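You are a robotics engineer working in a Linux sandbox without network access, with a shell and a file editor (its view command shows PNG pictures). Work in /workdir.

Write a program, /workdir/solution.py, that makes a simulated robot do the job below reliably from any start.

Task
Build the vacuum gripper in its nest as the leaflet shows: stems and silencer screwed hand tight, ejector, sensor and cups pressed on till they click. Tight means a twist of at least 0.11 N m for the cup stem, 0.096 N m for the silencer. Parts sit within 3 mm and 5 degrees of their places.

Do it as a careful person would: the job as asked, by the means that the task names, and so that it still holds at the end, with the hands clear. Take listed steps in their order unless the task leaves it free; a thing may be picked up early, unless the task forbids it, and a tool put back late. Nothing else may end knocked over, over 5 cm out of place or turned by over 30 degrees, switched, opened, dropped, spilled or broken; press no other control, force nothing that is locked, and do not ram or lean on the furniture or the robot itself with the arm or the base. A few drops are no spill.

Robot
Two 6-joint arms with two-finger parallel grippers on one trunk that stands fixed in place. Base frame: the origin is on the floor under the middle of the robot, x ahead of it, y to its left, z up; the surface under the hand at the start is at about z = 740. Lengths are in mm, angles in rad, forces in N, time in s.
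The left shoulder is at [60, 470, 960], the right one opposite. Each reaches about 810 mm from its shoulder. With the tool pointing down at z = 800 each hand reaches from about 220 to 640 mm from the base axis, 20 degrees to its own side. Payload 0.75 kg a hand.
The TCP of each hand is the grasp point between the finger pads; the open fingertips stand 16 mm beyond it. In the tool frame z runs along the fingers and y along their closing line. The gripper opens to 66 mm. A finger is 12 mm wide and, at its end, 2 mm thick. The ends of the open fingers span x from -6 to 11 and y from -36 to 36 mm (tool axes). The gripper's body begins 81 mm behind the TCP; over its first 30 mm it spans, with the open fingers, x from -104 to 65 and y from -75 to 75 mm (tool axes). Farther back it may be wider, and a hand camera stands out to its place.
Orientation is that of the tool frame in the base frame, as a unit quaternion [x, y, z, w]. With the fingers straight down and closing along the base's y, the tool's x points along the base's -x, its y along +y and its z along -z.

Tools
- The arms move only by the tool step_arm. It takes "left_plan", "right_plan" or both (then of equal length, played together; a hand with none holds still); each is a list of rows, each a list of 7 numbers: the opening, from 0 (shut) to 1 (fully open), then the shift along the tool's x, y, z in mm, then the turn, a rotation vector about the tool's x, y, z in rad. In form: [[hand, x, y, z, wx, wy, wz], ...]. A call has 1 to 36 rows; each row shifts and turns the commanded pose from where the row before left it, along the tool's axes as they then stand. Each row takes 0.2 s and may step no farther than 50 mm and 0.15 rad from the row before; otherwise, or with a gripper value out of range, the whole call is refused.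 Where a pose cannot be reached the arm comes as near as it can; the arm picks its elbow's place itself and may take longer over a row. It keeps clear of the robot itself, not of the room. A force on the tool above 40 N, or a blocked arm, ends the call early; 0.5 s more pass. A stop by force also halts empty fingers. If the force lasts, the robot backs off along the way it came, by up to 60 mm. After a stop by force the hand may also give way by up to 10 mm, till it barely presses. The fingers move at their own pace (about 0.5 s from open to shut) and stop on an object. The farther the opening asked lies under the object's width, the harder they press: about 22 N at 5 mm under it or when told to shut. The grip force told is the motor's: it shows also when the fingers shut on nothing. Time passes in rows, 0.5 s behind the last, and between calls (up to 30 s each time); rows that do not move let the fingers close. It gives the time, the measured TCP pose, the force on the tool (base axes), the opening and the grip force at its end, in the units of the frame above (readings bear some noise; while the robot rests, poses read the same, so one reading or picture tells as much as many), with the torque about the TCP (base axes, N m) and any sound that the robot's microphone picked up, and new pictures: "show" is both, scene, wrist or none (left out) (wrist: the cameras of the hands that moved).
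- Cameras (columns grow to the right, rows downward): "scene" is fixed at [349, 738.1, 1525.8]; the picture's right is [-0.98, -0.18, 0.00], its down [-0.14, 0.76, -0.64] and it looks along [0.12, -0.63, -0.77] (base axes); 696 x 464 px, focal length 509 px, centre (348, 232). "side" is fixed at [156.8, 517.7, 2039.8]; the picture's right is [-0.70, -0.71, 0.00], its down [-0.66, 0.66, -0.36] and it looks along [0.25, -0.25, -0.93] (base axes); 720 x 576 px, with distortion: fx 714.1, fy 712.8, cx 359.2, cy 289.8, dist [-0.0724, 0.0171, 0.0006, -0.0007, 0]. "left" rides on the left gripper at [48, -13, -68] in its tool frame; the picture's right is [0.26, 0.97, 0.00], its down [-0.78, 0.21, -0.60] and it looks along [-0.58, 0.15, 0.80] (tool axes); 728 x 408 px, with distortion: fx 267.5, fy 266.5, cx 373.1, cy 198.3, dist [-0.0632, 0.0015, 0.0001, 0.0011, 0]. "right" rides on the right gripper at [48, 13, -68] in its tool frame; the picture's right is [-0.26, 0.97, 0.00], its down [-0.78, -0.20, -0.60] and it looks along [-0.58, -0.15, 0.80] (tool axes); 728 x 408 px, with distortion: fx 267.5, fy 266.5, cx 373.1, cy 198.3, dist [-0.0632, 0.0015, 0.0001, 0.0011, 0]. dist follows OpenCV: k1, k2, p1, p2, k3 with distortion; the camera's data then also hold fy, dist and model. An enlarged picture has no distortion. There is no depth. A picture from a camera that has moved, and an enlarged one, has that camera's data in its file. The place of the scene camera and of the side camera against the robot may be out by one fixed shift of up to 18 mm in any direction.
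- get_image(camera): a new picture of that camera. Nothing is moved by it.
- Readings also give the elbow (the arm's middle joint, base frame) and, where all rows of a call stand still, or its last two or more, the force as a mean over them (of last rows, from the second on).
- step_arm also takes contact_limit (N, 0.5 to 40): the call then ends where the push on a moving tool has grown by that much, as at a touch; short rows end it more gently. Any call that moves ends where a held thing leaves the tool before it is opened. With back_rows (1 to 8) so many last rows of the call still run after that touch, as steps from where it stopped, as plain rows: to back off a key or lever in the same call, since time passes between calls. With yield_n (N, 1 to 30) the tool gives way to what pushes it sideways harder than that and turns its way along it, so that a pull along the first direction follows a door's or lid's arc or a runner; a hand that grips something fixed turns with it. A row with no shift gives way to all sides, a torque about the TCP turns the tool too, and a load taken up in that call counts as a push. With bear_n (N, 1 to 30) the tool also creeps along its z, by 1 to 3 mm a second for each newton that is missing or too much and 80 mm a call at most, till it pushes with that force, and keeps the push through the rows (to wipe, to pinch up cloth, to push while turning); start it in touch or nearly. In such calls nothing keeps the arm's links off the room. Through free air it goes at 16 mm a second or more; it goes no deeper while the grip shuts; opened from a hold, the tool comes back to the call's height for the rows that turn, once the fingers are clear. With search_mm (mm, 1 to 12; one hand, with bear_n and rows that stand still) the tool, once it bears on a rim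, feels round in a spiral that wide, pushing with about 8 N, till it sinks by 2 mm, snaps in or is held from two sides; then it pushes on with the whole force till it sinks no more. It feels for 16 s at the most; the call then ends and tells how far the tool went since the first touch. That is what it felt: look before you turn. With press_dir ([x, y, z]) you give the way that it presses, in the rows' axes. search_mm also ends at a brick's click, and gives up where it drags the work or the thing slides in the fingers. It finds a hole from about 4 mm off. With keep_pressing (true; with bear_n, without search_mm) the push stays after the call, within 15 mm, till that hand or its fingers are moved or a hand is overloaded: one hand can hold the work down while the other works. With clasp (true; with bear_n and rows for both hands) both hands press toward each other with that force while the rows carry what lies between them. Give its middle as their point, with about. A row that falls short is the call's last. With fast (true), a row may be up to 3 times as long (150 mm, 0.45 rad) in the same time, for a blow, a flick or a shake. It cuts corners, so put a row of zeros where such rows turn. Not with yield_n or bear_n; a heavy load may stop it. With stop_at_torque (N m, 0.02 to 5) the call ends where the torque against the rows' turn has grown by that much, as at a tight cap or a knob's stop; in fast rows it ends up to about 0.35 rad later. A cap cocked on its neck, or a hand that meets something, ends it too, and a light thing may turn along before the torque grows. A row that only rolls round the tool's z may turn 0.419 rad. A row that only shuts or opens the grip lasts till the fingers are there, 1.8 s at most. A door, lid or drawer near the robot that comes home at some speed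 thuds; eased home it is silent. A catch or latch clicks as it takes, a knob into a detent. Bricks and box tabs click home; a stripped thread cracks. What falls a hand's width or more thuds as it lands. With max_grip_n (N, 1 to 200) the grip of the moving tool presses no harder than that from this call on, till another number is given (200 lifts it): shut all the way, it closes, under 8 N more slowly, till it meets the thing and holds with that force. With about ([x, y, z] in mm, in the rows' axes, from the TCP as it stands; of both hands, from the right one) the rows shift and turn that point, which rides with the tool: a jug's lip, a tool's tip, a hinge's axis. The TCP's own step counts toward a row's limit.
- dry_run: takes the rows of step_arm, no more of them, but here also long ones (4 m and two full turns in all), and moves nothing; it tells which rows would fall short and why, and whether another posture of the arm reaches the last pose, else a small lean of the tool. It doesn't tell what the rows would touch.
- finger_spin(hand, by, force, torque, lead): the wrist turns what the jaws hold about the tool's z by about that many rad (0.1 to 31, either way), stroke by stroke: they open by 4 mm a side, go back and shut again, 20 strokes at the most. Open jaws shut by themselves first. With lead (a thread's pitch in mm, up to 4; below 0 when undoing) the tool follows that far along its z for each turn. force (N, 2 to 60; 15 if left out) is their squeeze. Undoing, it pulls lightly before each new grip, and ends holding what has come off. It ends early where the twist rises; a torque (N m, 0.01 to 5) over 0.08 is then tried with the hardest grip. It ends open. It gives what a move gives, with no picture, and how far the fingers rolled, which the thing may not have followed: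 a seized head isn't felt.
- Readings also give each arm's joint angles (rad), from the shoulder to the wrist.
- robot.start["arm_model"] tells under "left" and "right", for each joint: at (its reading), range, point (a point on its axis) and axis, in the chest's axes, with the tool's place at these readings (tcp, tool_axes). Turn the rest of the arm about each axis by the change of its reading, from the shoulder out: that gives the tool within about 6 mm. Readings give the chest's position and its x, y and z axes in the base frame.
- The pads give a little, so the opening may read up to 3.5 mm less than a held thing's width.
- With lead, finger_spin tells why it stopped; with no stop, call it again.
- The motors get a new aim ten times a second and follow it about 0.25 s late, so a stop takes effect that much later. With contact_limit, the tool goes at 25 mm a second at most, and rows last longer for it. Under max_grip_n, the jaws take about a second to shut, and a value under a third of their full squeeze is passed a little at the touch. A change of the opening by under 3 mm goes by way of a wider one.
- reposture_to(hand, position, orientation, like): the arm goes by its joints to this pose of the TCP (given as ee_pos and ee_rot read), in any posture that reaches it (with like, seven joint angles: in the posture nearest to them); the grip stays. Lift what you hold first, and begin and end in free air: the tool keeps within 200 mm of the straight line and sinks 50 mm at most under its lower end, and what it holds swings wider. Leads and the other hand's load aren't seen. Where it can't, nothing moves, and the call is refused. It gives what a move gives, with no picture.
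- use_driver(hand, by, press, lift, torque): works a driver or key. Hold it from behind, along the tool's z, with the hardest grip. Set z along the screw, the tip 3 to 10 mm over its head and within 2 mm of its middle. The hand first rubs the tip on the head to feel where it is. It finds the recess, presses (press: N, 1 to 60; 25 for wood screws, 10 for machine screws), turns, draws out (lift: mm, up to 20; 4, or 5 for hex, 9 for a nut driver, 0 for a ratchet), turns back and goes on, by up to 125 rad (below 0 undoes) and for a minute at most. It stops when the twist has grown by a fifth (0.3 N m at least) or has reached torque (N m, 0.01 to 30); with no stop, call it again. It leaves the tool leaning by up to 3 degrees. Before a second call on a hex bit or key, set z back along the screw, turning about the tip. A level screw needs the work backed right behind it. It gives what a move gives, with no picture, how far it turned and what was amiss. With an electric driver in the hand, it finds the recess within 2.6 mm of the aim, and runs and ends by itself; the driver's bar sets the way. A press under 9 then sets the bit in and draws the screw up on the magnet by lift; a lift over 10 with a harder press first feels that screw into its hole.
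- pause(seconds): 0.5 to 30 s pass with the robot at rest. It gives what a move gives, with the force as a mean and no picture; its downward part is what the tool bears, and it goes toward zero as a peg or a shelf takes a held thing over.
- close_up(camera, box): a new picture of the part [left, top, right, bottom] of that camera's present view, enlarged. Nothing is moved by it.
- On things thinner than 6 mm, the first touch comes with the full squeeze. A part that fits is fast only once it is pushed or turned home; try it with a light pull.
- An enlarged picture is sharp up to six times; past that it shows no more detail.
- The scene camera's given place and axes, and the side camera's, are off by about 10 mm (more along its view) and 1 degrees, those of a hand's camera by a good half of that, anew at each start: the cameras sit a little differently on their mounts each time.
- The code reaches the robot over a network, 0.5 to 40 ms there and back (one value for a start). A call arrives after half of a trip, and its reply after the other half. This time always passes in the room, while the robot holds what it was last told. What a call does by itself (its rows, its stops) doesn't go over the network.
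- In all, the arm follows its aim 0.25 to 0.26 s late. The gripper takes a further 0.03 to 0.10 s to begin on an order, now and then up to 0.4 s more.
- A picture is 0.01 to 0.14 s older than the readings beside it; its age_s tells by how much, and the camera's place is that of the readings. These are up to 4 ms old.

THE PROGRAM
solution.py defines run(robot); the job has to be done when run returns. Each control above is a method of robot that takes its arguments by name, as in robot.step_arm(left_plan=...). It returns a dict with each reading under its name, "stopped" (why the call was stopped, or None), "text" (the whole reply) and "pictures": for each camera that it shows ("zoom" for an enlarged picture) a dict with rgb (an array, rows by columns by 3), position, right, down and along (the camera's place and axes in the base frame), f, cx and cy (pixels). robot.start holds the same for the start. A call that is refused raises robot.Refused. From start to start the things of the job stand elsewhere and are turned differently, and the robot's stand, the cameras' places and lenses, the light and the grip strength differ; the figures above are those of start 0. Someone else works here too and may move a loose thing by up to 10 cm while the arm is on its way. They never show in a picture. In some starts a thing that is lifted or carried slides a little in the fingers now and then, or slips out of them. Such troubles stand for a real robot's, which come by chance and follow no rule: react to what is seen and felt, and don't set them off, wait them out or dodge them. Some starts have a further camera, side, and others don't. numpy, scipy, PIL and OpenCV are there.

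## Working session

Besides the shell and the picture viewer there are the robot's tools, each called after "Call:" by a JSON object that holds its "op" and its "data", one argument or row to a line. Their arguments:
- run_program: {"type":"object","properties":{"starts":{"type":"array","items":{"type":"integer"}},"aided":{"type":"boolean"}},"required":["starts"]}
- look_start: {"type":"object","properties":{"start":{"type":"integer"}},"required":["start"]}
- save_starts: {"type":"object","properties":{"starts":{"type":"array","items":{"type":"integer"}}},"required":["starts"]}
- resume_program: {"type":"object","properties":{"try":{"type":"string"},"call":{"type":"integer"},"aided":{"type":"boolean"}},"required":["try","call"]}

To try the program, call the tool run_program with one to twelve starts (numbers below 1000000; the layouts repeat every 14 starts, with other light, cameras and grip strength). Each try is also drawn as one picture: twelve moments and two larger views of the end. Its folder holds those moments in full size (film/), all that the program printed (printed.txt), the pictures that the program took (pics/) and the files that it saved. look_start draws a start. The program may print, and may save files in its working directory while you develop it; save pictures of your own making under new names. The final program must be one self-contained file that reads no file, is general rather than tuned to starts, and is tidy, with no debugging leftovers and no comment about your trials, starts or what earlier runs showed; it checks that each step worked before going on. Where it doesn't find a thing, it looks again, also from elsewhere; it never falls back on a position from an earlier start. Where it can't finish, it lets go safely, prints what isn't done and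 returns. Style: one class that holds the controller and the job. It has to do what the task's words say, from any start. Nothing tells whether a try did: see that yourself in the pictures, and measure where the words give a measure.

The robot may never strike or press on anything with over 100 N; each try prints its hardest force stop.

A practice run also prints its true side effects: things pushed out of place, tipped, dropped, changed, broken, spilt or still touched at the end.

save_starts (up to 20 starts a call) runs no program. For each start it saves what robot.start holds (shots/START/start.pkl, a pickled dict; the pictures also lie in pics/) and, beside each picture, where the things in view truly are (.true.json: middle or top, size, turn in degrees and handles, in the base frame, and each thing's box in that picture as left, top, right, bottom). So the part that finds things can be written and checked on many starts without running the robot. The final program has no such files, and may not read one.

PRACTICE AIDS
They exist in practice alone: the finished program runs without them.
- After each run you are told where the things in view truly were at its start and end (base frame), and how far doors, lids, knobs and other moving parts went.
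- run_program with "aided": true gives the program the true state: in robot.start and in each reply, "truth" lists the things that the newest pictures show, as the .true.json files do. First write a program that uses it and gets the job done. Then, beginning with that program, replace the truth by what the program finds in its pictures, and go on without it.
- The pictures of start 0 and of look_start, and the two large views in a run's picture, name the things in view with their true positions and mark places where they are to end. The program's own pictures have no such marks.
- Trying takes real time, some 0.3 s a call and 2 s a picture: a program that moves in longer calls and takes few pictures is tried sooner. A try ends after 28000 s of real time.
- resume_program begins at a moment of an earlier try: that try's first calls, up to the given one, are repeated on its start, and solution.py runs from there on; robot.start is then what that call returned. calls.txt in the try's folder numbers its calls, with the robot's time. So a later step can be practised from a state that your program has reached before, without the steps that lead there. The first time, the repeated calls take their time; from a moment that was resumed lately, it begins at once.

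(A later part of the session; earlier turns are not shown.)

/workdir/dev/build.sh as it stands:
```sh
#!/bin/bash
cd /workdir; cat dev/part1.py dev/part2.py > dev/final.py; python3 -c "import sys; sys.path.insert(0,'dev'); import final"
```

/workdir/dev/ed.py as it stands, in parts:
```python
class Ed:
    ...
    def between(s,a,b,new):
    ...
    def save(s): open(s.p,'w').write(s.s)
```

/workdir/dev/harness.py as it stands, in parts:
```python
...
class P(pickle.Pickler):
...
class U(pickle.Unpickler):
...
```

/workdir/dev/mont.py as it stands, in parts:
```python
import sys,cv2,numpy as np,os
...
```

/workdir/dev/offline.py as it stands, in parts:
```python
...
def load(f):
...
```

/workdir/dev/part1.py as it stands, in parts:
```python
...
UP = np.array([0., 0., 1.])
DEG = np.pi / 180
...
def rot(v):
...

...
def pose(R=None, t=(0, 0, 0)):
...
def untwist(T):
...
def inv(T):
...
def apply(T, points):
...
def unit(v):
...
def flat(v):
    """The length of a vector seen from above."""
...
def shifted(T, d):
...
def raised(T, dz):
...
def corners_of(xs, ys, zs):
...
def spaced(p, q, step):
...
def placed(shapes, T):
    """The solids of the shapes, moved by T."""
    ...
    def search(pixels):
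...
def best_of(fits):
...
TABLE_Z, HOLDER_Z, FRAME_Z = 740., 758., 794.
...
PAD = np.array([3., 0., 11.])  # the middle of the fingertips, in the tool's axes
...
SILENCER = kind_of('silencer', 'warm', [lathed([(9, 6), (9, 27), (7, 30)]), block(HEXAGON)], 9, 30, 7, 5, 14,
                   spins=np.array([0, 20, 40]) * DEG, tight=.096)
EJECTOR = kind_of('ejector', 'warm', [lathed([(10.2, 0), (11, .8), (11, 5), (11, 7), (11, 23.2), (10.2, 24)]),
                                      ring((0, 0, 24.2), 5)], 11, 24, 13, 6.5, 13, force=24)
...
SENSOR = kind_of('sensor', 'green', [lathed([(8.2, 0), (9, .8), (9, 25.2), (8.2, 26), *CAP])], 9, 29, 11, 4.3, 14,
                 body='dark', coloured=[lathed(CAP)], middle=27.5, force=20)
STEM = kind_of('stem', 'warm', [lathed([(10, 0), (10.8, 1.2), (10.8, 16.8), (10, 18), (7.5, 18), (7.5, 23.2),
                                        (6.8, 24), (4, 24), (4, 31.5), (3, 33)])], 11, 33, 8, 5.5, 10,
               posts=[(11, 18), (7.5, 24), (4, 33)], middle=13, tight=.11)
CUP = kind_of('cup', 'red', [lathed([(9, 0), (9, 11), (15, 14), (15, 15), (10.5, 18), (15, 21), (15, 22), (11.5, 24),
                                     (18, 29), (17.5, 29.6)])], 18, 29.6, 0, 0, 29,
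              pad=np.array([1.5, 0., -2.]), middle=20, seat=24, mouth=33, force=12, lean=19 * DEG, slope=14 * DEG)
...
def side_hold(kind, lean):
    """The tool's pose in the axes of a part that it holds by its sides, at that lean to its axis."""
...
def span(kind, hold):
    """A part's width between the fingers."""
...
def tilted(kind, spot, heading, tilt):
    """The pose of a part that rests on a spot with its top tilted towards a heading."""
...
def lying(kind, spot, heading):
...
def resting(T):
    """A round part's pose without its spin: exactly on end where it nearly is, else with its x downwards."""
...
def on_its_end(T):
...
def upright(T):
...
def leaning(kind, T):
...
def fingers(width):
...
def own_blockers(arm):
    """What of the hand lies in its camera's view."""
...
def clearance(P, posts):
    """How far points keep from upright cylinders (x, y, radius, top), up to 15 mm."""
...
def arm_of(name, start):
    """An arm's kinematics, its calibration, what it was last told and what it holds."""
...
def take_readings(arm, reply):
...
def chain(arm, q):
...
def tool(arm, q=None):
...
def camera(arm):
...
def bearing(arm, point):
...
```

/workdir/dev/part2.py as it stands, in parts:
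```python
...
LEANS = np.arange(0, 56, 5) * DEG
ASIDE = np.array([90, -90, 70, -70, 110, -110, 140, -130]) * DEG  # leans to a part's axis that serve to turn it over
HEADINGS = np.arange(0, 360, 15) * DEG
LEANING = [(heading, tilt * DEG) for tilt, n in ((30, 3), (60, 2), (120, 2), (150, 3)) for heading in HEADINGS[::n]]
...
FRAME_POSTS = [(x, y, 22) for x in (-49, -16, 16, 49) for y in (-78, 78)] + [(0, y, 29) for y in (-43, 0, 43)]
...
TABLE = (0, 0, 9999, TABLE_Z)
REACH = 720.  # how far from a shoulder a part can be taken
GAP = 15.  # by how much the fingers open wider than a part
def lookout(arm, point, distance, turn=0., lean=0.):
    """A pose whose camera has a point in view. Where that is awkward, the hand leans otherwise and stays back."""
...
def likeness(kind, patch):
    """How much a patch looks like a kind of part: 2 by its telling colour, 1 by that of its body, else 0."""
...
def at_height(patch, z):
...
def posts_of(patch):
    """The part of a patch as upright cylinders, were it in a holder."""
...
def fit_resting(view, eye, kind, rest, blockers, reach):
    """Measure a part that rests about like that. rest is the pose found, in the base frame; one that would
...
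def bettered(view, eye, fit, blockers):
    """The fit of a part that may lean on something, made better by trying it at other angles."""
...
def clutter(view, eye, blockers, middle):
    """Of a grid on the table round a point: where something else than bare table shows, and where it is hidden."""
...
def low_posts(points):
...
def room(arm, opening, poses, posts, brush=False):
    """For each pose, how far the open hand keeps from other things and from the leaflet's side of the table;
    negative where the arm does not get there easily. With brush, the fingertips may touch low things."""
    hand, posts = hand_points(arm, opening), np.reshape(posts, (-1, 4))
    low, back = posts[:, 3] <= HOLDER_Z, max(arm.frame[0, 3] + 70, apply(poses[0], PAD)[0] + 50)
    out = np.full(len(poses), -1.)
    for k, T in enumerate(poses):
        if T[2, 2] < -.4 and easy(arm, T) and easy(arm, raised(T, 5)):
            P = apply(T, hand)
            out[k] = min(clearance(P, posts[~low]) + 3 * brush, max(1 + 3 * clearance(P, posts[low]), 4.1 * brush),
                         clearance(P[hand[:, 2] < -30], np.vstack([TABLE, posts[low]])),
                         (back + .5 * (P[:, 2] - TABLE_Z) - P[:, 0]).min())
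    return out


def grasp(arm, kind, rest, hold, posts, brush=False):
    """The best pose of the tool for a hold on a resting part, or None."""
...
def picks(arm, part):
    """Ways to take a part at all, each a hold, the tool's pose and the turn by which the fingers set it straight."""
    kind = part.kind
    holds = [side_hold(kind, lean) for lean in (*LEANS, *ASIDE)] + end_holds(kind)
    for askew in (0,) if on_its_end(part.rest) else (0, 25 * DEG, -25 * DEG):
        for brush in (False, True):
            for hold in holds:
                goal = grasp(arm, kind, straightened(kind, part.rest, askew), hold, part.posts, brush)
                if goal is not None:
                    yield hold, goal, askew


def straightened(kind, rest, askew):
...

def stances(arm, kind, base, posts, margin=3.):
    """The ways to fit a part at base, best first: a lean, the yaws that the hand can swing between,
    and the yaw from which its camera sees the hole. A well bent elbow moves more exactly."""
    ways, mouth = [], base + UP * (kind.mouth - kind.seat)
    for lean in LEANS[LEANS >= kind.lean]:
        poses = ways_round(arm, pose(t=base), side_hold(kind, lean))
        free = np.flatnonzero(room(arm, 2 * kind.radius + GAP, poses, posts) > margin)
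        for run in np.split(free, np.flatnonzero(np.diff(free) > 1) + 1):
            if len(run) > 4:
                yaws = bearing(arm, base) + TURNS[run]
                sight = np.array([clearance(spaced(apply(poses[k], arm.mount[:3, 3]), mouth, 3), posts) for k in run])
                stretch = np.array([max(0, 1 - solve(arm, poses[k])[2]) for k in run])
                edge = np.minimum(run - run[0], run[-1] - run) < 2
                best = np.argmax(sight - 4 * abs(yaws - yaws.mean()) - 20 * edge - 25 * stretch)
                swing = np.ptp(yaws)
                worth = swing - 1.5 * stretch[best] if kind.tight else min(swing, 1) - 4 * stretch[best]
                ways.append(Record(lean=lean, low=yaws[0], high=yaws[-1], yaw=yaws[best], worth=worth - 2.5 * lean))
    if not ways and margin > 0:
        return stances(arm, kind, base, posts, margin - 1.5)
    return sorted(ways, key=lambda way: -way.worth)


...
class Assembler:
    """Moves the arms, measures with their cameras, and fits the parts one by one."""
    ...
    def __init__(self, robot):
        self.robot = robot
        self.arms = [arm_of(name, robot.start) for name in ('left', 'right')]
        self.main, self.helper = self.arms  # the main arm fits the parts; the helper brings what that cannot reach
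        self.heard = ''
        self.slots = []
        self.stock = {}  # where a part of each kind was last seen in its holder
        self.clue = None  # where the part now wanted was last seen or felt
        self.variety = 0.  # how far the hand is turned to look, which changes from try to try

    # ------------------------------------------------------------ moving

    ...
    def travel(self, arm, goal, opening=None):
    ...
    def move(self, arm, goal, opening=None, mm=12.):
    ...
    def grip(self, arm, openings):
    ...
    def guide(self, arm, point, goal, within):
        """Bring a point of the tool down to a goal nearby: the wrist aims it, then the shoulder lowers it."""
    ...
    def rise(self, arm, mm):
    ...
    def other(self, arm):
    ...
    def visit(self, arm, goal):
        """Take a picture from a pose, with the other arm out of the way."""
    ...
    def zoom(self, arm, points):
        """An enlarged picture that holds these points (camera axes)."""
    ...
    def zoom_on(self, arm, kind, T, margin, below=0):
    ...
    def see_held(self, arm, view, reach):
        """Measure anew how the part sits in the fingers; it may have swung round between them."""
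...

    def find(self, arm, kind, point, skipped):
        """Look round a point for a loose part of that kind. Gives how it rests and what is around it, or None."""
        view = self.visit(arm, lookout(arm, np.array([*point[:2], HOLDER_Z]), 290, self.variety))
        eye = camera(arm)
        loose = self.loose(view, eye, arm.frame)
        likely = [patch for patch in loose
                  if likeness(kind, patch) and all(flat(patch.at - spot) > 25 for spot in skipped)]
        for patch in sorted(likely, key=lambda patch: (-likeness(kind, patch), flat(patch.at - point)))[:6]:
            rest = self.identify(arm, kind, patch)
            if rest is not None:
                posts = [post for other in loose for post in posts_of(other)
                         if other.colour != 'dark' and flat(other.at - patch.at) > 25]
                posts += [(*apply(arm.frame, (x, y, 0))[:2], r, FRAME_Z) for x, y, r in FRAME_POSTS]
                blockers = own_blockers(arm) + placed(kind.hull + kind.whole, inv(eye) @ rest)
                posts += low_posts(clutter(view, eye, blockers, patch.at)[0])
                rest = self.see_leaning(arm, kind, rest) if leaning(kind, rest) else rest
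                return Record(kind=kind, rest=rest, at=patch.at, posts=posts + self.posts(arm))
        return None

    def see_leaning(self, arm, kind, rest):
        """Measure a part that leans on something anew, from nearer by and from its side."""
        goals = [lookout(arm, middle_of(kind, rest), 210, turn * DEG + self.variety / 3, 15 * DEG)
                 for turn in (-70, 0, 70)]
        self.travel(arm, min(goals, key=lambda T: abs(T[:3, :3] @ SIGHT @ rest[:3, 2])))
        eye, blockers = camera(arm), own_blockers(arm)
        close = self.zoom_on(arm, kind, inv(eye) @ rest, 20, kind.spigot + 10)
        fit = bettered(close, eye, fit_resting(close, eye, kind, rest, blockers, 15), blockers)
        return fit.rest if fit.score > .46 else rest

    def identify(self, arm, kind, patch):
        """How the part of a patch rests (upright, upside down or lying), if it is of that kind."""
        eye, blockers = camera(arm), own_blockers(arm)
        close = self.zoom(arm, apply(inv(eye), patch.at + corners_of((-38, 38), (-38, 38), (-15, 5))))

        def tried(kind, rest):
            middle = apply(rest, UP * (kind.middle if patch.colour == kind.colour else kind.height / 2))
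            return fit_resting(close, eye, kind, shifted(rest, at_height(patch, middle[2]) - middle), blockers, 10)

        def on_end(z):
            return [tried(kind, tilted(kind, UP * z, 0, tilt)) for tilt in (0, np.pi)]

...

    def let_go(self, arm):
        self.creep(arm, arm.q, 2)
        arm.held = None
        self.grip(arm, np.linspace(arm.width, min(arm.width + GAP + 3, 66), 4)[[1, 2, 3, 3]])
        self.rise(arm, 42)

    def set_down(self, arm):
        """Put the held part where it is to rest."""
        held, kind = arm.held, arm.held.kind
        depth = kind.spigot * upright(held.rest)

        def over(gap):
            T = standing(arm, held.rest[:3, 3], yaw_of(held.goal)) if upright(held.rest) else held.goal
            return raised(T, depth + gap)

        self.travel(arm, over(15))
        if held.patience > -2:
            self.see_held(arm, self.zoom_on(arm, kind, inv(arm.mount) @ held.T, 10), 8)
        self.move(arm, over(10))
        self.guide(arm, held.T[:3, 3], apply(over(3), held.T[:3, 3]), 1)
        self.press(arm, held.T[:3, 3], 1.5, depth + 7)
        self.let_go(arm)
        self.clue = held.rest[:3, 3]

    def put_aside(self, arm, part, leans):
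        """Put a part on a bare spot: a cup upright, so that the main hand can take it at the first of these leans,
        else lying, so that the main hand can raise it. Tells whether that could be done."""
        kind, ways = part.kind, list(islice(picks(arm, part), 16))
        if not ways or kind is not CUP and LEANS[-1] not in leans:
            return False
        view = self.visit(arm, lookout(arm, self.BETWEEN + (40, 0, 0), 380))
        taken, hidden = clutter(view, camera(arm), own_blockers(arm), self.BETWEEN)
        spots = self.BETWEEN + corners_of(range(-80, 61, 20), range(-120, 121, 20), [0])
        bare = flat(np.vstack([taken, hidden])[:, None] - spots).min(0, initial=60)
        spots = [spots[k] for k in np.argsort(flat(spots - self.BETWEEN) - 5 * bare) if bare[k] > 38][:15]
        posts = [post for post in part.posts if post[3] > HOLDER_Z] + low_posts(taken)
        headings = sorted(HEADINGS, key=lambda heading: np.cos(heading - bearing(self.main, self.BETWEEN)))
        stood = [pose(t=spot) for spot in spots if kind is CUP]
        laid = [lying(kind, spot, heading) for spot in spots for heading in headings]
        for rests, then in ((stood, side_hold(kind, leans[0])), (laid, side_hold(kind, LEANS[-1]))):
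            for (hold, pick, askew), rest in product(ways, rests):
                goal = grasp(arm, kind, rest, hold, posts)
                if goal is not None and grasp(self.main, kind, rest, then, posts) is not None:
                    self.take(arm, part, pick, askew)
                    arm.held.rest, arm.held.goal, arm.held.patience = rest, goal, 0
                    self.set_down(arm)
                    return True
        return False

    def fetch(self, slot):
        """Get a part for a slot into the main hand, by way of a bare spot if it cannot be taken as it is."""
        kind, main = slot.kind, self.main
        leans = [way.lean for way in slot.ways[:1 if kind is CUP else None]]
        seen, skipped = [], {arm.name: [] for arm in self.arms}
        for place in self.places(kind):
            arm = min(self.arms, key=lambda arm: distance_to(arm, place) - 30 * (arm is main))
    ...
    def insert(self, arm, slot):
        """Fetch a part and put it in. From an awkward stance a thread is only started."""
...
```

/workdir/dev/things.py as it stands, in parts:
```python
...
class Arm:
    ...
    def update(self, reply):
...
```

```bash
cd /workdir; cat > /tmp/body.py <<'E'
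import sys; sys.path.insert(0,'/workdir/dev')
from dbg import *
import re
rows=[]
for d in sorted(glob.glob('/workdir/runs/048_start*'))+sorted(glob.glob('/workdir/runs/0[34]*')):
    try: L=pickle.load(open(d+'/log.pkl','rb'))
    except Exception: continue
    if 'arm_model' not in L[0]['r']: continue
    st=pickle.load(open('/workdir/shots/0/start.pkl','rb')); st.update({k:v for k,v in L[0]['r'].items() if k!='pictures'})
    A=[arm_of(n,st) for n in('left','right')]
    for e in L:
        if e['call']!='step_arm' or 'left_ee_pos' not in e['r']: continue
        a=A['right_plan' in e['kw']]; take_readings(a,e['r']); T,ax,P=chain(a,a.q)
        bad="robot's body" in e['r']['text']
        rows.append((d[-12:],e['n'],a.name,bad,T[:3,3],P[4],P[2],a.q))
print(len(rows))
B=[r for r in rows if r[3]]
for r in B[:14]: print(r[0],r[1],r[2],'tcp',r[4].round(),'wrist',r[5].round(),'elbow',r[6].round(),r[7])
print('ok, nearest wrists')
G=sorted([r for r in rows if not r[3] and not re.search('start(4|10|3|12)$',r[0])],key=lambda r:flat(r[5]))
last=None
for r in G[:120:6]: print(r[0],r[1],r[2],'tcp',r[4].round(),'wrist',r[5].round(),'%.0f'%flat(r[5]),'elbow',r[6].round(),r[7])
E
python3 /tmp/body.py; ls runs/048_start0/*.jpg | sed -n 1,30p | xargs -n1 basename | tr '\n' ' '; ls runs/048_start0/pics | grep png | sort -n | awk -F_ '$1>90 && $1<135' | tr '\n' ' '
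```

```text
11589
/048_start10 111 left tcp [319.   3. 827.] wrist [202.  66. 976.] elbow [ 130.  272. 1182.] [ 1.23  0.56  1.76 -1.13  0.52 -1.52]
/048_start10 113 left tcp [318.   4. 824.] wrist [202.  67. 975.] elbow [ 130.  272. 1182.] [ 1.23  0.56  1.77 -1.13  0.51 -1.52]
/048_start10 128 left tcp [321.   3. 804.] wrist [202.  58. 954.] elbow [ 133.  257. 1167.] [ 1.24  0.63  1.73 -1.15  0.54 -1.7 ]
/048_start10 159 left tcp [318.   7. 826.] wrist [203.  70. 977.] elbow [ 130.  274. 1184.] [ 1.23  0.55  1.78 -1.13  0.51 -1.53]
/048_start10 161 left tcp [317.   6. 825.] wrist [203.  71. 975.] elbow [ 130.  274. 1184.] [ 1.23  0.55  1.79 -1.14  0.49 -1.52]
/048_start10 202 left tcp [243. -28. 841.] wrist [175. 124. 951.] elbow [ 121.  287. 1197.] [ 1.25  0.49  2.05 -2.91  0.39 -0.43]
/048_start10 227 left tcp [317.   6. 825.] wrist [203.  67. 977.] elbow [ 130.  272. 1183.] [ 1.23  0.56  1.77 -1.09  0.51 -1.55]
/048_start10 229 left tcp [317.   6. 823.] wrist [203.  68. 975.] elbow [ 130.  272. 1183.] [ 1.23  0.56  1.77 -1.11  0.51 -1.54]
/048_start10 244 left tcp [320.   8. 802.] wrist [215.  58. 964.] elbow [ 138.  262. 1170.] [ 1.21  0.62  1.71 -0.93  0.53 -1.9 ]
/048_start12 307 left tcp [288. -24. 837.] wrist [172.  47. 983.] elbow [ 114.  265. 1181.] [ 1.31  0.57  1.72 -1.11  0.55 -1.49]
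/048_start12 309 left tcp [287. -24. 836.] wrist [172.  47. 983.] elbow [ 114.  265. 1181.] [ 1.31  0.57  1.72 -1.11  0.55 -1.49]
/048_start12 324 left tcp [286. -28. 834.] wrist [170.  43. 981.] elbow [ 114.  262. 1178.] [ 1.32  0.58  1.7  -1.1   0.56 -1.69]
/048_start12 366 left tcp [289. -22. 835.] wrist [174.  49. 983.] elbow [ 115.  266. 1181.] [ 1.31  0.57  1.73 -1.11  0.54 -1.5 ]
/048_start12 368 left tcp [288. -20. 833.] wrist [174.  50. 981.] elbow [ 115.  266. 1181.] [ 1.31  0.57  1.73 -1.11  0.54 -1.49]
ok, nearest wrists
s/033_start2 807 left tcp [386.  19. 887.] wrist [199. -37. 928.] 202 elbow [ 133.  204. 1093.] [ 1.3   0.92  1.23 -1.39  1.48  2.13]
s/048_start7 93 left tcp [346.  27. 787.] wrist [235.  85. 942.] 250 elbow [ 153.  265. 1167.] [ 1.15  0.63  1.79 -1.23  0.43 -1.49]
s/048_start7 97 left tcp [346.  27. 753.] wrist [236.  87. 909.] 252 elbow [ 161.  251. 1148.] [ 1.14  0.71  1.78 -1.38  0.39 -1.35]
s/048_start7 96 left tcp [345.  27. 753.] wrist [236.  87. 910.] 252 elbow [ 161.  251. 1149.] [ 1.14  0.71  1.78 -1.37  0.38 -1.34]
s/048_start7 397 left tcp [348.  27. 755.] wrist [236.  94. 906.] 254 elbow [ 162.  253. 1150.] [ 1.13  0.71  1.81 -1.55  0.37 -1.22]
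s/048_start7 396 left tcp [348.  28. 754.] wrist [236.  94. 907.] 254 elbow [ 162.  253. 1150.] [ 1.13  0.71  1.81 -1.53  0.38 -1.22]
s/048_start7 393 left tcp [348.  26. 786.] wrist [237.  93. 939.] 255 elbow [ 155.  268. 1168.] [ 1.13  0.62  1.82 -1.35  0.37 -1.38]
s/048_start7 446 left tcp [349.  26. 759.] wrist [243.  87. 917.] 258 elbow [ 163.  255. 1152.] [ 1.13  0.7   1.77 -1.3   0.37 -1.41]
s/048_start7 449 left tcp [349.  26. 754.] wrist [243.  87. 913.] 258 elbow [ 164.  253. 1149.] [ 1.13  0.71  1.77 -1.31  0.37 -1.42]
s/048_start8 500 right tcp [378. -17. 769.] wrist [243. -99. 892.] 263 elbow [ 169. -249. 1141.] [ 1.11  0.74  1.81 -2.03  0.49  2.48]
s/048_start8 494 right tcp [377. -16. 776.] wrist [244. -99. 900.] 263 elbow [ 168. -253. 1146.] [ 1.11  0.72  1.81 -2.    0.47  2.48]
s/048_start8 501 right tcp [379. -17. 769.] wrist [ 244. -100.  890.] 263 elbow [ 170. -248. 1140.] [ 1.11  0.75  1.81 -2.05  0.5   2.48]
s/048_start8 504 right tcp [380. -16. 769.] wrist [ 244. -100.  889.] 263 elbow [ 170. -248. 1139.] [ 1.11  0.75  1.81 -2.07  0.5   2.49]
s/048_start8 505 right tcp [381. -16. 815.] wrist [ 244. -101.  934.] 264 elbow [ 160. -269. 1168.] [ 1.11  0.63  1.84 -1.93  0.47  2.32]
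s/048_start1 176 left tcp [365.  35. 760.] wrist [251.  95. 912.] 268 elbow [ 168.  257. 1151.] [ 1.1   0.7   1.79 -1.47  0.39 -1.18]
s/032_start5 134 left tcp [374.  -1. 759.] wrist [259.  69. 907.] 268 elbow [ 172.  245. 1134.] [ 1.11  0.77  1.66 -1.43  0.37 -1.39]
s/031_start2 383 left tcp [331.  22. 767.] wrist [267.  24. 957.] 268 elbow [ 166.  243. 1135.] [ 1.14  0.76  1.44 -0.4   0.83  1.42]
s/048_start1 93 left tcp [369.  12. 785.] wrist [259.  69. 942.] 269 elbow [ 165.  259. 1155.] [ 1.11  0.68  1.67 -1.06  0.43 -1.59]
s/048_start1 94 left tcp [369.  13. 756.] wrist [259.  70. 913.] 269 elbow [ 171.  247. 1138.] [ 1.11  0.75  1.67 -1.2   0.4  -1.44]
s/048_start8 647 left tcp [373.   5. 790.] wrist [261.  66. 943.] 269 elbow [ 166.  258. 1154.] [ 1.11  0.69  1.66 -1.12  0.42 -1.59]
o0007_fingers.jpg o0007_fingers1.jpg o0016_calib.jpg o0016_calib1.jpg o0016_calib2.jpg o0016_calib3.jpg o0022_fingers.jpg o0022_fingers1.jpg o0031_calib.jpg o0031_calib1.jpg o0031_calib2.jpg o0031_calib3.jpg o0038_id.jpg o0039_id.jpg o0040_id.jpg o0047_id.jpg o0058_take.jpg o0058_take1.jpg o0067_id.jpg o0077_take.jpg o0077_take1.jpg o0084_id.jpg o0096_take.jpg o0102_id.jpg o0113_take.jpg o0119_id.jpg o0122_lean.jpg o0126_id.jpg o0137_take.jpg o0137_take1.jpg 092_zoom.png 099_left.png 100_zoom.png 104_left.png 108_zoom.png 120_left.png 121_zoom.png 125_left.png 128_zoom.png 
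```

```bash
cd /workdir; python3 - <<'E'
import cv2,numpy as np,glob
F=['048_start0/o0084_id.jpg','048_start0/o0096_take.jpg','048_start0/o0119_id.jpg','048_start5/o0063_id.jpg','048_start5/o0069_take.jpg','048_start5/o0097_take.jpg','048_start3/o0166_id.jpg','048_start7/o0332_id.jpg','048_start1/o0205_id.jpg','048_start7/o0128_id.jpg','048_start8/o0378_take1.jpg','048_start10/o0352_take1.jpg']
ims=[]
for f in F:
    im=cv2.imread('runs/'+f)
    if im is None: print('no',f); im=np.zeros((100,100,3),np.uint8)
    k=min(360/im.shape[1],250/im.shape[0]); im=cv2.resize(im,None,fx=k,fy=k,interpolation=cv2.INTER_AREA)
    i=np.zeros((252,362,3),np.uint8); i[:im.shape[0],:im.shape[1]]=im; cv2.putText(i,f[4:],(2,12),0,.45,(0,255,255),1); ims.append(i)
cv2.imwrite('/tmp/m.png',np.vstack([np.hstack(ims[k:k+4]) for k in range(0,12,4)]))
E
```

```text
(no output)
```

View /tmp/m.png

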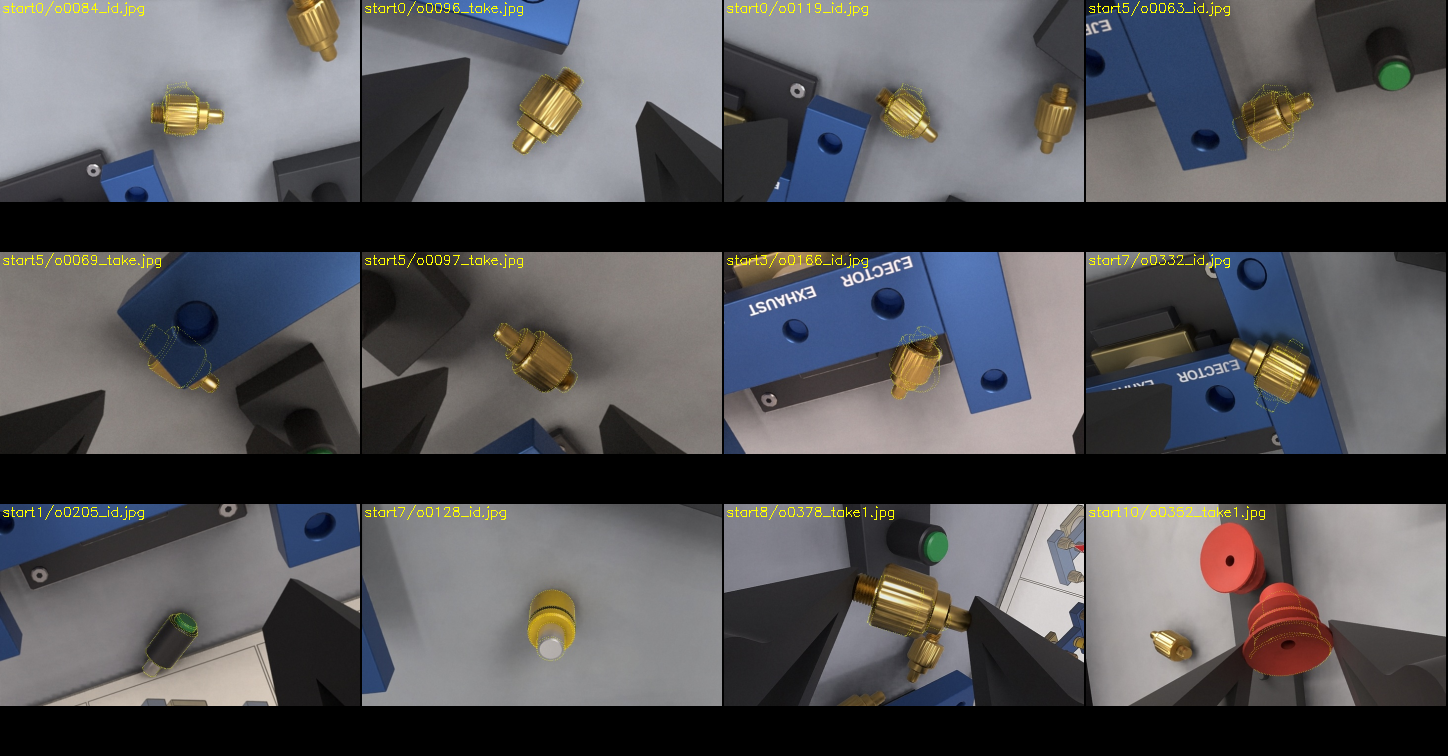

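```bash
cd /workdir/dev; cp part1.py part1_v48.py; cp part2.py part2_v48.py; cat > /tmp/e2.py <<'E'
from ed import Ed
e=Ed('part2.py')
e('''ASIDE = np.array([90, -90, 70, -70, 110, -110, 140, -130]) * DEG  # leans to a part's axis that serve to turn it over
''','''ASIDE = np.array([90, -90, 70, -70, 110, -110, 140, -130, 180, 160, -160, -50, -25]) * DEG  # leans for fallen parts
''')
e('''REACH = 720.''','''TRUNK = 245.  # how near to the base's axis a wrist may come
REACH = 720.''')
e('''    """For each pose, how far the open hand keeps from other things and from the leaflet's side of the table;
    negative where the arm does not get there easily. With brush, the fingertips may touch low things."""''',
'''    """For each pose, how far the open hand keeps from other things, the trunk and the leaflet's side of the table;
    negative where the arm does not get there easily. With brush, the fingertips may touch low things."""''')
e('''                         (back + .5 * (P[:, 2] - TABLE_Z) - P[:, 0]).min())''',
'''                         (back + .5 * (P[:, 2] - TABLE_Z) - P[:, 0]).min(), flat(apply(T, -200 * UP)) - TRUNK)''')
e('''    """Ways to take a part at all, each a hold, the tool's pose and the turn by which the fingers set it straight."""''',
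'''    """Ways to take a part at all, each a hold, the tool's pose and the turn by which that hold is askew."""''')
e('''        self.variety = 0.  # how far the hand is turned to look, which changes from try to try
''','''        self.variety = 0.  # how far the hand is turned to look, which changes from try to try
        self.misses = 0  # grasps that failed in a row
''')
e.between('''    def find(self, arm, kind, point, skipped):''','''    def let_go(self, arm):''','''    def find(self, arm, kind, point, skipped):
        """Look round a point for a loose part of that kind. Gives how it rests and what is around it, or None."""
        outlook = lookout(arm, np.array([*point[:2], HOLDER_Z]), 290, self.variety)
        view, eye = self.visit(arm, outlook), camera(arm)
        loose = self.loose(view, eye, arm.frame)
        likely = [patch for patch in loose
                  if likeness(kind, patch) and all(flat(patch.at - spot) > 25 for spot in skipped)]
        posts = self.posts(arm) + [(*apply(arm.frame, (x, y, 0))[:2], r, FRAME_Z) for x, y, r in FRAME_POSTS]
        for patch in sorted(likely, key=lambda patch: (-likeness(kind, patch), flat(patch.at - point)))[:6]:
            if np.linalg.norm(untwist(inv(eye) @ camera(arm))) > 10:
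                self.travel(arm, outlook)
            fits = self.identify(arm, kind, patch)
            fit = best_of(fits)
            if (fit.score < .62 or leaning(kind, fit.rest)) and any(f.kind is kind and f.score > .46 for f in fits):
                fit = self.see_again(arm, patch, fits, posts)
            if fit.kind is kind and fit.score > .5:
                posts += [post for other in loose for post in posts_of(other)
                          if other.colour != 'dark' and flat(other.at - patch.at) > 25]
                blockers = own_blockers(arm) + placed(kind.hull + kind.whole, inv(eye) @ fit.rest)
                posts += low_posts(clutter(view, eye, blockers, patch.at)[0])
                return Record(kind=kind, rest=fit.rest, at=patch.at, posts=posts)
        return None

    def identify(self, arm, kind, patch):
        """Fits for the part of a patch: as that kind or its like in a holder, and then however else it may rest."""
        eye, blockers = camera(arm), own_blockers(arm)
        close = self.zoom(arm, apply(inv(eye), patch.at + corners_of((-38, 38), (-38, 38), (-15, 5))))

        def tried(kind, rest):
            middle = apply(rest, UP * (kind.middle if patch.colour == kind.colour else kind.height / 2))
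            return fit_resting(close, eye, kind, shifted(rest, at_height(patch, middle[2]) - middle), blockers, 10)

        def in_holder(kinds):
            return [tried(other, pose(t=UP * (HOLDER_Z + 1))) for other in kinds if other.colour == kind.colour]

        def on_end(z):
            return [tried(kind, tilted(kind, UP * z, 0, tilt)) for tilt in (0, np.pi)]

        fits = in_holder((STEM, SILENCER) if kind.tight else [kind]) + on_end(TABLE_Z)
        if best_of(fits).score < .62:
            fits += in_holder([EJECTOR] if kind.tight else (STEM, SILENCER)) + on_end(HOLDER_Z) + on_end(FRAME_Z)
        if best_of(fits).score < .62:
            laid = best_of(tried(kind, lying(kind, UP * TABLE_Z, heading)) for heading in HEADINGS)
            propped = best_of(tried(kind, tilted(kind, UP * TABLE_Z, *way)) for way in LEANING)
            for fit in (laid, bettered(close, eye, propped, blockers)):
                fits += [fit] + [tried(kind, raised(fit.rest, dz)) for dz in (9, 18, 36, 54)]
        return fits

    def see_again(self, arm, patch, fits, posts):
        """The best of doubtful fits, from nearer by and from another side, where the posts do not hide the part."""
        def worth(T):
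            eye = apply(T, arm.mount[:3, 3])
            sight = unit(patch.at - eye)
            clear = clearance(spaced(eye, at_height(patch, HOLDER_Z), 3), posts)
            return clear / 20 - abs(sight @ best_of(fits).rest[:3, 2]) - sight @ patch.ray

        turns = np.array([-75, -40, 0, 40, 75]) * DEG + self.variety / 3
        self.travel(arm, max((lookout(arm, patch.at, 220, turn, 12 * DEG) for turn in turns), key=worth))
        eye, blockers = camera(arm), own_blockers(arm)
        around = [at_height(patch, z) + corners_of((-30, 30), (-30, 30), [0]) for z in (TABLE_Z, FRAME_Z + 30)]
        close = self.zoom(arm, apply(inv(eye), np.vstack(around)))
        fits = [fit_resting(close, eye, fit.kind, fit.rest, blockers, 12) for fit in fits]
        fit = best_of([fit for fit in fits if fit.score > .4] or fits)
        return fit if on_its_end(fit.rest) else bettered(close, eye, fit, blockers)

    def take(self, arm, part, goal, askew=0.):
        """Pick a part up, with the tool about at goal. One that lies askew may be set straight by the fingers."""
        kind, width = part.kind, span(part.kind, inv(part.rest) @ goal)
        self.misses += 1
        self.travel(arm, raised(goal, 45), 56)
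        close = self.zoom_on(arm, kind, inv(camera(arm)) @ part.rest, 14, kind.spigot)
        fit = fit_resting(close, camera(arm), kind, part.rest, own_blockers(arm), 12)
        if fit.score < .45:
            raise RuntimeError(f'the {kind.name} is not seen where it was')
        seen, goal = camera(arm) @ fit.T, fit.rest @ inv(part.rest) @ goal
        self.move(arm, raised(goal, 32), width + GAP)
        self.guide(arm, PAD, apply(raised(goal, 32), PAD), 2.5)
        self.move(arm, raised(goal, 4), mm=8)
        self.guide(arm, PAD, apply(goal, PAD), 1)
        gripped = tool(arm)
        self.grip(arm, [0, 0, 0])
        if not .65 * width < arm.width < width + 2 + 18 * abs(askew):
            raise RuntimeError(f'the fingers missed the {kind.name}')
        T = inv(gripped) @ straightened(kind, seen, askew * (arm.width < width))
        arm.held = Record(kind=kind, T=T, rest=fit.rest, goal=goal, seated=False, patience=1)
        self.heard = ''
        self.rise(arm, 55)
        self.misses = 0
        self.check_hold(arm, 6)

    def check_hold(self, arm, reach):
        """Measure the held part; where that fails it is taken to sit as it did."""
        with suppress(RuntimeError):
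            self.see_held(arm, self.zoom_on(arm, arm.held.kind, inv(arm.mount) @ arm.held.T, 10), reach)

''')
e('''        if held.patience > -2:
            self.see_held(arm, self.zoom_on(arm, kind, inv(arm.mount) @ held.T, 10), 8)
''','''        self.check_hold(arm, 8)
''')
e.between('''    def put_aside(self, arm, part, leans):''','''    def fetch(self, slot):''','''    def put_aside(self, arm, part, leans):
        """Put a part on a bare spot. Tells whether that could be done."""
        kind, ways = part.kind, list(islice(picks(arm, part), 24))
        if not ways or kind is not CUP and LEANS[-1] not in leans:
            return False
        view = self.visit(arm, lookout(arm, self.BETWEEN + (40, 0, 0), 380))
        taken, hidden = clutter(view, camera(arm), own_blockers(arm), self.BETWEEN)
        spots = self.BETWEEN + corners_of(range(-80, 81, 20), range(-140, 141, 20), [0])
        bare = flat(np.vstack([taken, hidden])[:, None] - spots).min(0, initial=60)
        spots = [spots[k] for k in np.argsort(flat(spots - self.BETWEEN) - 5 * bare) if bare[k] > 38][:30]
        posts = [post for post in part.posts if post[3] > HOLDER_Z] + low_posts(taken)
        first = 5 * self.misses % len(ways)
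        for rests in layings(self.main, part, leans[0], spots, posts):
            for (hold, pick, askew), rest in product(ways[first:] + ways[:first], rests):
                goal = grasp(arm, kind, rest, hold, posts)
                if goal is not None:
                    self.take(arm, part, pick, askew)
                    arm.held.rest, arm.held.goal, arm.held.patience = rest, goal, 0
                    self.set_down(arm)
                    return True
        return False

''')
e('''def stances(arm, kind, base, posts, margin=3.):''','''def layings(arm, part, lean, spots, posts):
    """Lists of ways to put a part on the spots, best first: a cup upright, so that the arm can take it at that lean;
    lying, so that the arm can raise it; and a fallen part anyhow, so that it comes to lie elsewhere."""
    kind = part.kind
    headings = sorted(HEADINGS, key=lambda heading: np.cos(heading - bearing(arm, np.mean(spots or [UP], axis=0))))
    stood = [pose(t=spot) for spot in spots[:15] if kind is CUP]
    laid = [lying(kind, spot, heading) for spot in spots for heading in headings]
    for rests, hold in ((stood, side_hold(kind, lean)), (laid, side_hold(kind, LEANS[-1]))):
        yield [rest for rest in rests if grasp(arm, kind, rest, hold, posts) is not None]
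    if not upright(part.rest):
        others = [spot for spot in spots[:8] if flat(spot - part.at) > 30 or on_its_end(part.rest)]
        for tilt in (90 * DEG, 120 * DEG):
            yield [raised(tilted(kind, spot, heading, tilt), 7) for spot in others for heading in headings]


def stances(arm, kind, base, posts, margin=3.):''')
e.save()
E
PYTHONPATH=. python3 /tmp/e2.py; cd ..; bash dev/build.sh; python3 /tmp/lint.py; cat dev/ed.py; grep -n "def let_go" dev/final.py; grep -n "def fetch" dev/final.py
cat > /tmp/plan.py <<'E'
import sys; sys.path.insert(0,'/workdir/dev')
from harness import *
S=U(open('/workdir/dev/state36.pkl','rb')).load(); arm=S['main']; helper=S['helper']
if __name__=='__main__':
  for kind in (STEM,CUP):
    for y in range(140,-141,-40):
        print(kind.name,y,[''.join('%d '%round(h/DEG) for h in HEADINGS if grasp(arm,kind,lying(kind,np.array([x,y,740.]),h),side_hold(kind,LEANS[-1]),[]) is not None) for x in (300,320,340,380)])
E
python3 /tmp/plan.py
```

```text
undefined set()
unused {'_', '__init__'}
self? set()
fields never read {'warm', 'green', 'dark', 'red', 'white', 'blue'}
1644
class Ed:
    def __init__(s,p): s.p='/workdir/dev/'+p; s.s=open(s.p).read()
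    def __call__(s,a,b,n=1):
        c=s.s.count(a); assert c>=1 and (n==0 or c==n),(c,a); s.s=s.s.replace(a,b); return s
    def between(s,a,b,new):
        i=s.s.index(a); j=s.s.index(b,i); s.s=s.s[:i]+new+s.s[j:]; return s
    def save(s): open(s.p,'w').write(s.s)
1365:    def let_go(self, arm):
1410:    def fetch(self, slot):
stem 140 ['0 15 30 45 60 75 90 150 165 255 270 285 300 315 330 345 ', '0 15 30 45 60 75 90 165 240 255 270 285 300 315 330 345 ', '0 15 30 45 60 75 90 105 165 180 225 240 255 270 285 300 315 330 345 ', '0 15 30 45 60 75 90 105 165 180 195 210 225 240 255 270 285 345 ']
stem 100 ['0 15 30 45 60 75 90 150 255 270 285 300 315 330 345 ', '0 15 30 45 60 75 90 240 255 270 285 300 315 330 345 ', '0 15 30 45 60 75 90 165 225 240 255 270 345 ', '15 30 45 60 75 90 165 180 195 210 225 240 255 ']
stem 60 ['0 15 30 45 60 75 90 255 345 ', '0 15 30 45 60 75 90 240 ', '0 15 30 45 60 75 90 225 240 ', '30 45 60 75 90 165 180 195 210 225 ']
stem 20 ['15 30 45 60 75 90 ', '15 30 45 60 75 90 ', '30 45 60 75 90 225 ', '45 60 75 90 150 165 180 195 210 ']
stem -20 ['30 45 60 75 90 ', '30 45 60 75 90 ', '45 60 75 90 ', '45 60 75 90 150 165 180 195 ']
stem -60 ['45 60 75 90 ', '45 60 75 90 ', '60 75 90 135 ', '60 75 90 105 135 150 165 180 ']
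stem -100 ['60 75 90 ', '60 75 90 105 ', '75 90 105 120 135 ', '75 90 105 135 150 ']
stem -140 ['75 90 105 ', '75 90 105 120 ', '90 105 120 135 ', '105 ']
cup 140 ['0 15 30 45 60 75 90 165 180 195 210 225 240 255 270 285 300 315 330 345 ', '0 15 30 45 60 75 90 165 180 195 210 225 240 255 270 285 300 315 330 345 ', '0 15 30 45 60 75 90 105 165 180 195 210 225 240 255 270 285 300 315 330 345 ', '0 15 30 45 60 75 90 105 165 180 195 210 225 240 255 270 285 300 315 330 345 ']
cup 100 ['0 15 30 45 60 75 90 150 165 240 255 270 285 300 315 330 345 ', '0 15 30 45 60 75 90 105 150 165 180 195 210 225 240 255 270 285 300 315 330 345 ', '0 15 30 45 60 75 90 105 150 165 180 195 210 225 240 255 270 285 300 315 330 345 ', '0 15 30 45 60 75 90 105 120 135 150 165 180 195 210 225 240 255 270 285 300 315 330 345 ']
cup 60 ['0 15 30 45 60 75 90 105 135 150 240 255 270 285 300 315 330 345 ', '0 15 30 45 60 75 90 105 135 150 165 210 225 240 255 270 285 300 315 330 345 ', '0 15 30 45 60 75 90 105 135 150 165 180 195 210 225 240 255 270 285 300 315 330 345 ', '0 15 30 45 60 75 90 105 120 135 150 165 180 195 210 225 240 255 ']
cup 20 ['0 15 30 45 60 75 90 105 135 240 255 270 330 345 ', '0 15 30 45 60 75 90 105 135 150 210 225 240 255 345 ', '0 15 30 45 60 75 90 105 135 150 165 180 195 210 225 240 ', '30 45 60 75 90 105 135 150 165 180 195 210 225 ']
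cup -20 ['15 30 45 60 75 90 105 225 ', '15 30 45 60 75 90 105 135 150 210 225 ', '30 45 60 75 90 105 135 150 165 180 195 210 ', '45 60 75 90 105 135 150 165 180 195 ']
cup -60 ['30 45 60 75 90 105 120 ', '45 60 75 90 105 135 150 195 ', '45 60 75 90 105 135 150 165 180 ', '60 75 90 105 135 150 165 180 ']
cup -100 ['60 75 90 120 ', '60 75 90 105 135 150 165 ', '75 90 105 135 150 ', '90 105 135 ']
cup -140 ['90 120 135 ', '120 ', '', '']
```

```bash
cd /workdir/dev; cat > /tmp/e3.py <<'E'
from ed import Ed
e=Ed('part2.py')
e('''    BETWEEN = np.array([380., 0., TABLE_Z])  # a part of the table that both hands reach
''','')
e('self.BETWEEN','BETWEEN',0)
e('''TRUNK = 245.''','''BETWEEN = np.array([380., 0., TABLE_Z])  # a part of the table that both hands reach
TRUNK = 245.''')
e('bearing(arm, np.mean(spots or [UP], axis=0))','bearing(arm, BETWEEN)')
e('''    for rests, hold in ((stood, side_hold(kind, lean)), (laid, side_hold(kind, LEANS[-1]))):
        yield [rest for rest in rests if grasp(arm, kind, rest, hold, posts) is not None]
''','''    yield [rest for rest in stood if grasp(arm, kind, rest, side_hold(kind, lean), posts) is not None]
    yield [rest for rest in laid if all(grasp(arm, kind, straightened(kind, rest, askew), side_hold(kind, LEANS[-1]),
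                                              posts) is not None for askew in (-.1, .1))]
''')
e('''        self.heard = ''
        self.rise(arm, 55)
        self.misses = 0
''','''        self.heard, self.misses = '', 0
        self.rise(arm, 55)
''')
e.save()
E
PYTHONPATH=. python3 /tmp/e3.py; cd ..; bash dev/build.sh; python3 /tmp/lint.py
cat > /tmp/plan2.py <<'E'
import sys; sys.path.insert(0,'/tmp')
from plan import *
A=Assembler.__new__(Assembler); A.__dict__.update(S)
if sys.argv[1]=='a':
  for c in ((524,150),(574,150),(574,100),(524,200)):
    arm.frame=pose(None,(*c,794)); out=[]
    for s in A.slots: s.filled=False
    for s in A.slots[:7]:
        W=stances(arm,s.kind,apply(arm.frame,s.at),A.posts(arm,s)); out.append(s.kind.name[:4]+':%d-%d'%(min(w.lean for w in W)/DEG+.1,max(w.lean for w in W)/DEG+.1)); s.filled=True
    print(c,out)
else:
  def holder(x,y,deg,L,W=20):
    P=np.array(corners_of(np.arange(-L,L+1,6),np.arange(-W,W+1,6),[0]),float)@rot(UP*deg*DEG).T+(x,y,746); return P
  lay={8:((574,150),[(484,-134,-103,130),(479,373,-103,95),(596,383,-89,80)]),10:((574,150),[(409,-2,-89,130),(398,323,-78,95),(613,367,-55,80)]),
       7:((574,100),[(444,-152,-73,130),(398,243,-56,95),(556,320,-115,80)]),11:((524,200),[(394,-89,-72,130),(472,419,-78,95),(617,443,-109,80)]),
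       12:((524,150),[(543,-129,-82,130),(359,408,-104,95),(529,343,-90,80)]),1:((524,150),[(566,-128,-107,130),(465,397,-82,95),(630,419,-104,80)])}
  cases=[(8,CUP,(573,-35),0,180),(8,CUP,(400,100),0,180),(10,CUP,(259,100),0,180),(10,CUP,(307,78),45,66),(10,CUP,(300,-63),33,66),(7,EJECTOR,(635,266),0,180),(11,EJECTOR,(536,317),167,90),(12,CUP,(519,17),51,95),(1,SENSOR,(642,149),132,90),(10,STEM,(584,301),2,90)]
  for k,kind,xy,h,t in cases:
    c,H=lay[k]; T=np.vstack([holder(*x) for x in H]+[holder(*c,90,70,45)])
    posts=[(c[0]+x,c[1]+y,r,794) for x,y,r in FRAME_POSTS]+low_posts(T); rest=tilted(kind,np.array([*xy,740.]),h*DEG,t*DEG); rest=resting(rest)
    part=Record(kind=kind,rest=rest,at=np.array([*xy,773.]),posts=posts)
    for a in (arm,helper):
        t0=time.time(); a.frame=pose(None,(*c,794)); ways=list(islice(picks(a,part),24)); res=None
        spots=BETWEEN+corners_of(range(-80,81,20),range(-140,141,20),[0]); bare=flat(np.vstack([T,part.at])[:,None]-spots).min(0,initial=60)
        spots=[spots[j] for j in np.argsort(flat(spots-BETWEEN)-5*bare) if bare[j]>38][:30]
        for tier,rests in enumerate(layings(arm,part,25*DEG,spots,posts) if ways else []):
            res=next(((tier,'own %.0f'%(np.arctan2(hold[0,2],-hold[2,2])/DEG),round(askew,1),rs(kind,r)) for (hold,pick,askew),r in product(ways,rests) if grasp(a,kind,r,hold,posts) is not None),None)
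            if res: break
        print(k,kind.name,xy,h,t,a.name,len(ways),len(spots),res,'%.0fs'%(time.time()-t0),flush=True)
E
(python3 /tmp/plan2.py a > /tmp/a.txt & python3 /tmp/plan2.py b > /tmp/b.txt; wait); cat /tmp/a.txt /tmp/b.txt
```

```text
undefined set()
unused {'__init__', '_'}
self? set()
fields never read {'white', 'warm', 'dark', 'green', 'red', 'blue'}
1644
(524, 150) ['sile:0-55', 'ejec:0-55', 'sens:0-55', 'stem:20-40', 'stem:0-55', 'stem:0-55', 'stem:0-55']
(574, 150) ['sile:5-55', 'ejec:0-55', 'sens:15-55', 'stem:30-40', 'stem:10-55', 'stem:10-55', 'stem:0-55']
(574, 100) ['sile:15-55', 'ejec:5-55', 'sens:25-55', 'stem:40-45', 'stem:15-55', 'stem:15-55', 'stem:0-55']
(524, 200) ['sile:0-55', 'ejec:0-55', 'sens:0-55', 'stem:10-40', 'stem:0-55', 'stem:0-55', 'stem:0-55']
8 cup (573, -35) 0 180 left 0 30 None 0s
8 cup (573, -35) 0 180 right 0 30 None 0s
8 cup (400, 100) 0 180 left 10 30 (2, 'own 140', 0, '[380.0 0.0 762.0] tilt 90 head -135') 7s
8 cup (400, 100) 0 180 right 2 30 (2, 'own 130', 0, '[380.0 0.0 762.0] tilt 90 head 120') 5s
10 cup (259, 100) 0 180 left 10 30 (2, 'own 140', 0, '[320.0 0.0 762.0] tilt 90 head -150') 9s
10 cup (259, 100) 0 180 right 4 30 (2, 'own 130', 0, '[320.0 0.0 762.0] tilt 90 head 120') 6s
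10 cup (307, 78) 45 66 left 24 30 (0, 'own 25', 0, '[320.0 0.0 754.8] tilt 0 head 0') 2s
10 cup (307, 78) 45 66 right 24 30 (1, 'own 90', 0, '[320.0 0.0 755.0] tilt 76 head 135') 5s
10 cup (300, -63) 33 66 left 24 30 (0, 'own 40', 0, '[320.0 0.0 754.8] tilt 0 head 0') 2s
10 cup (300, -63) 33 66 right 24 30 (0, 'own 40', 0, '[320.0 0.0 754.8] tilt 0 head 0') 1s
7 ejector (635, 266) 0 180 left 2 30 (3, 'own 160', 0, '[360.0 20.0 760.3] tilt 120 head -150') 5s
7 ejector (635, 266) 0 180 right 0 30 None 0s
11 ejector (536, 317) 167 90 left 9 30 (1, 'own 90', 0, '[440.0 20.0 751.0] tilt 90 head 165') 4s
11 ejector (536, 317) 167 90 right 0 30 None 0s
12 cup (519, 17) 51 95 left 0 30 None 0s
12 cup (519, 17) 51 95 right 4 30 (2, 'own 140', 0.4, '[380.0 0.0 762.0] tilt 90 head 120') 8s
1 sensor (642, 149) 132 90 left 0 30 None 0s
1 sensor (642, 149) 132 90 right 0 30 None 0s
10 stem (584, 301) 2 90 left 24 30 (1, 'own 90', 0, '[320.0 0.0 751.0] tilt 90 head 75') 3s
10 stem (584, 301) 2 90 right 0 30 None 0s
```

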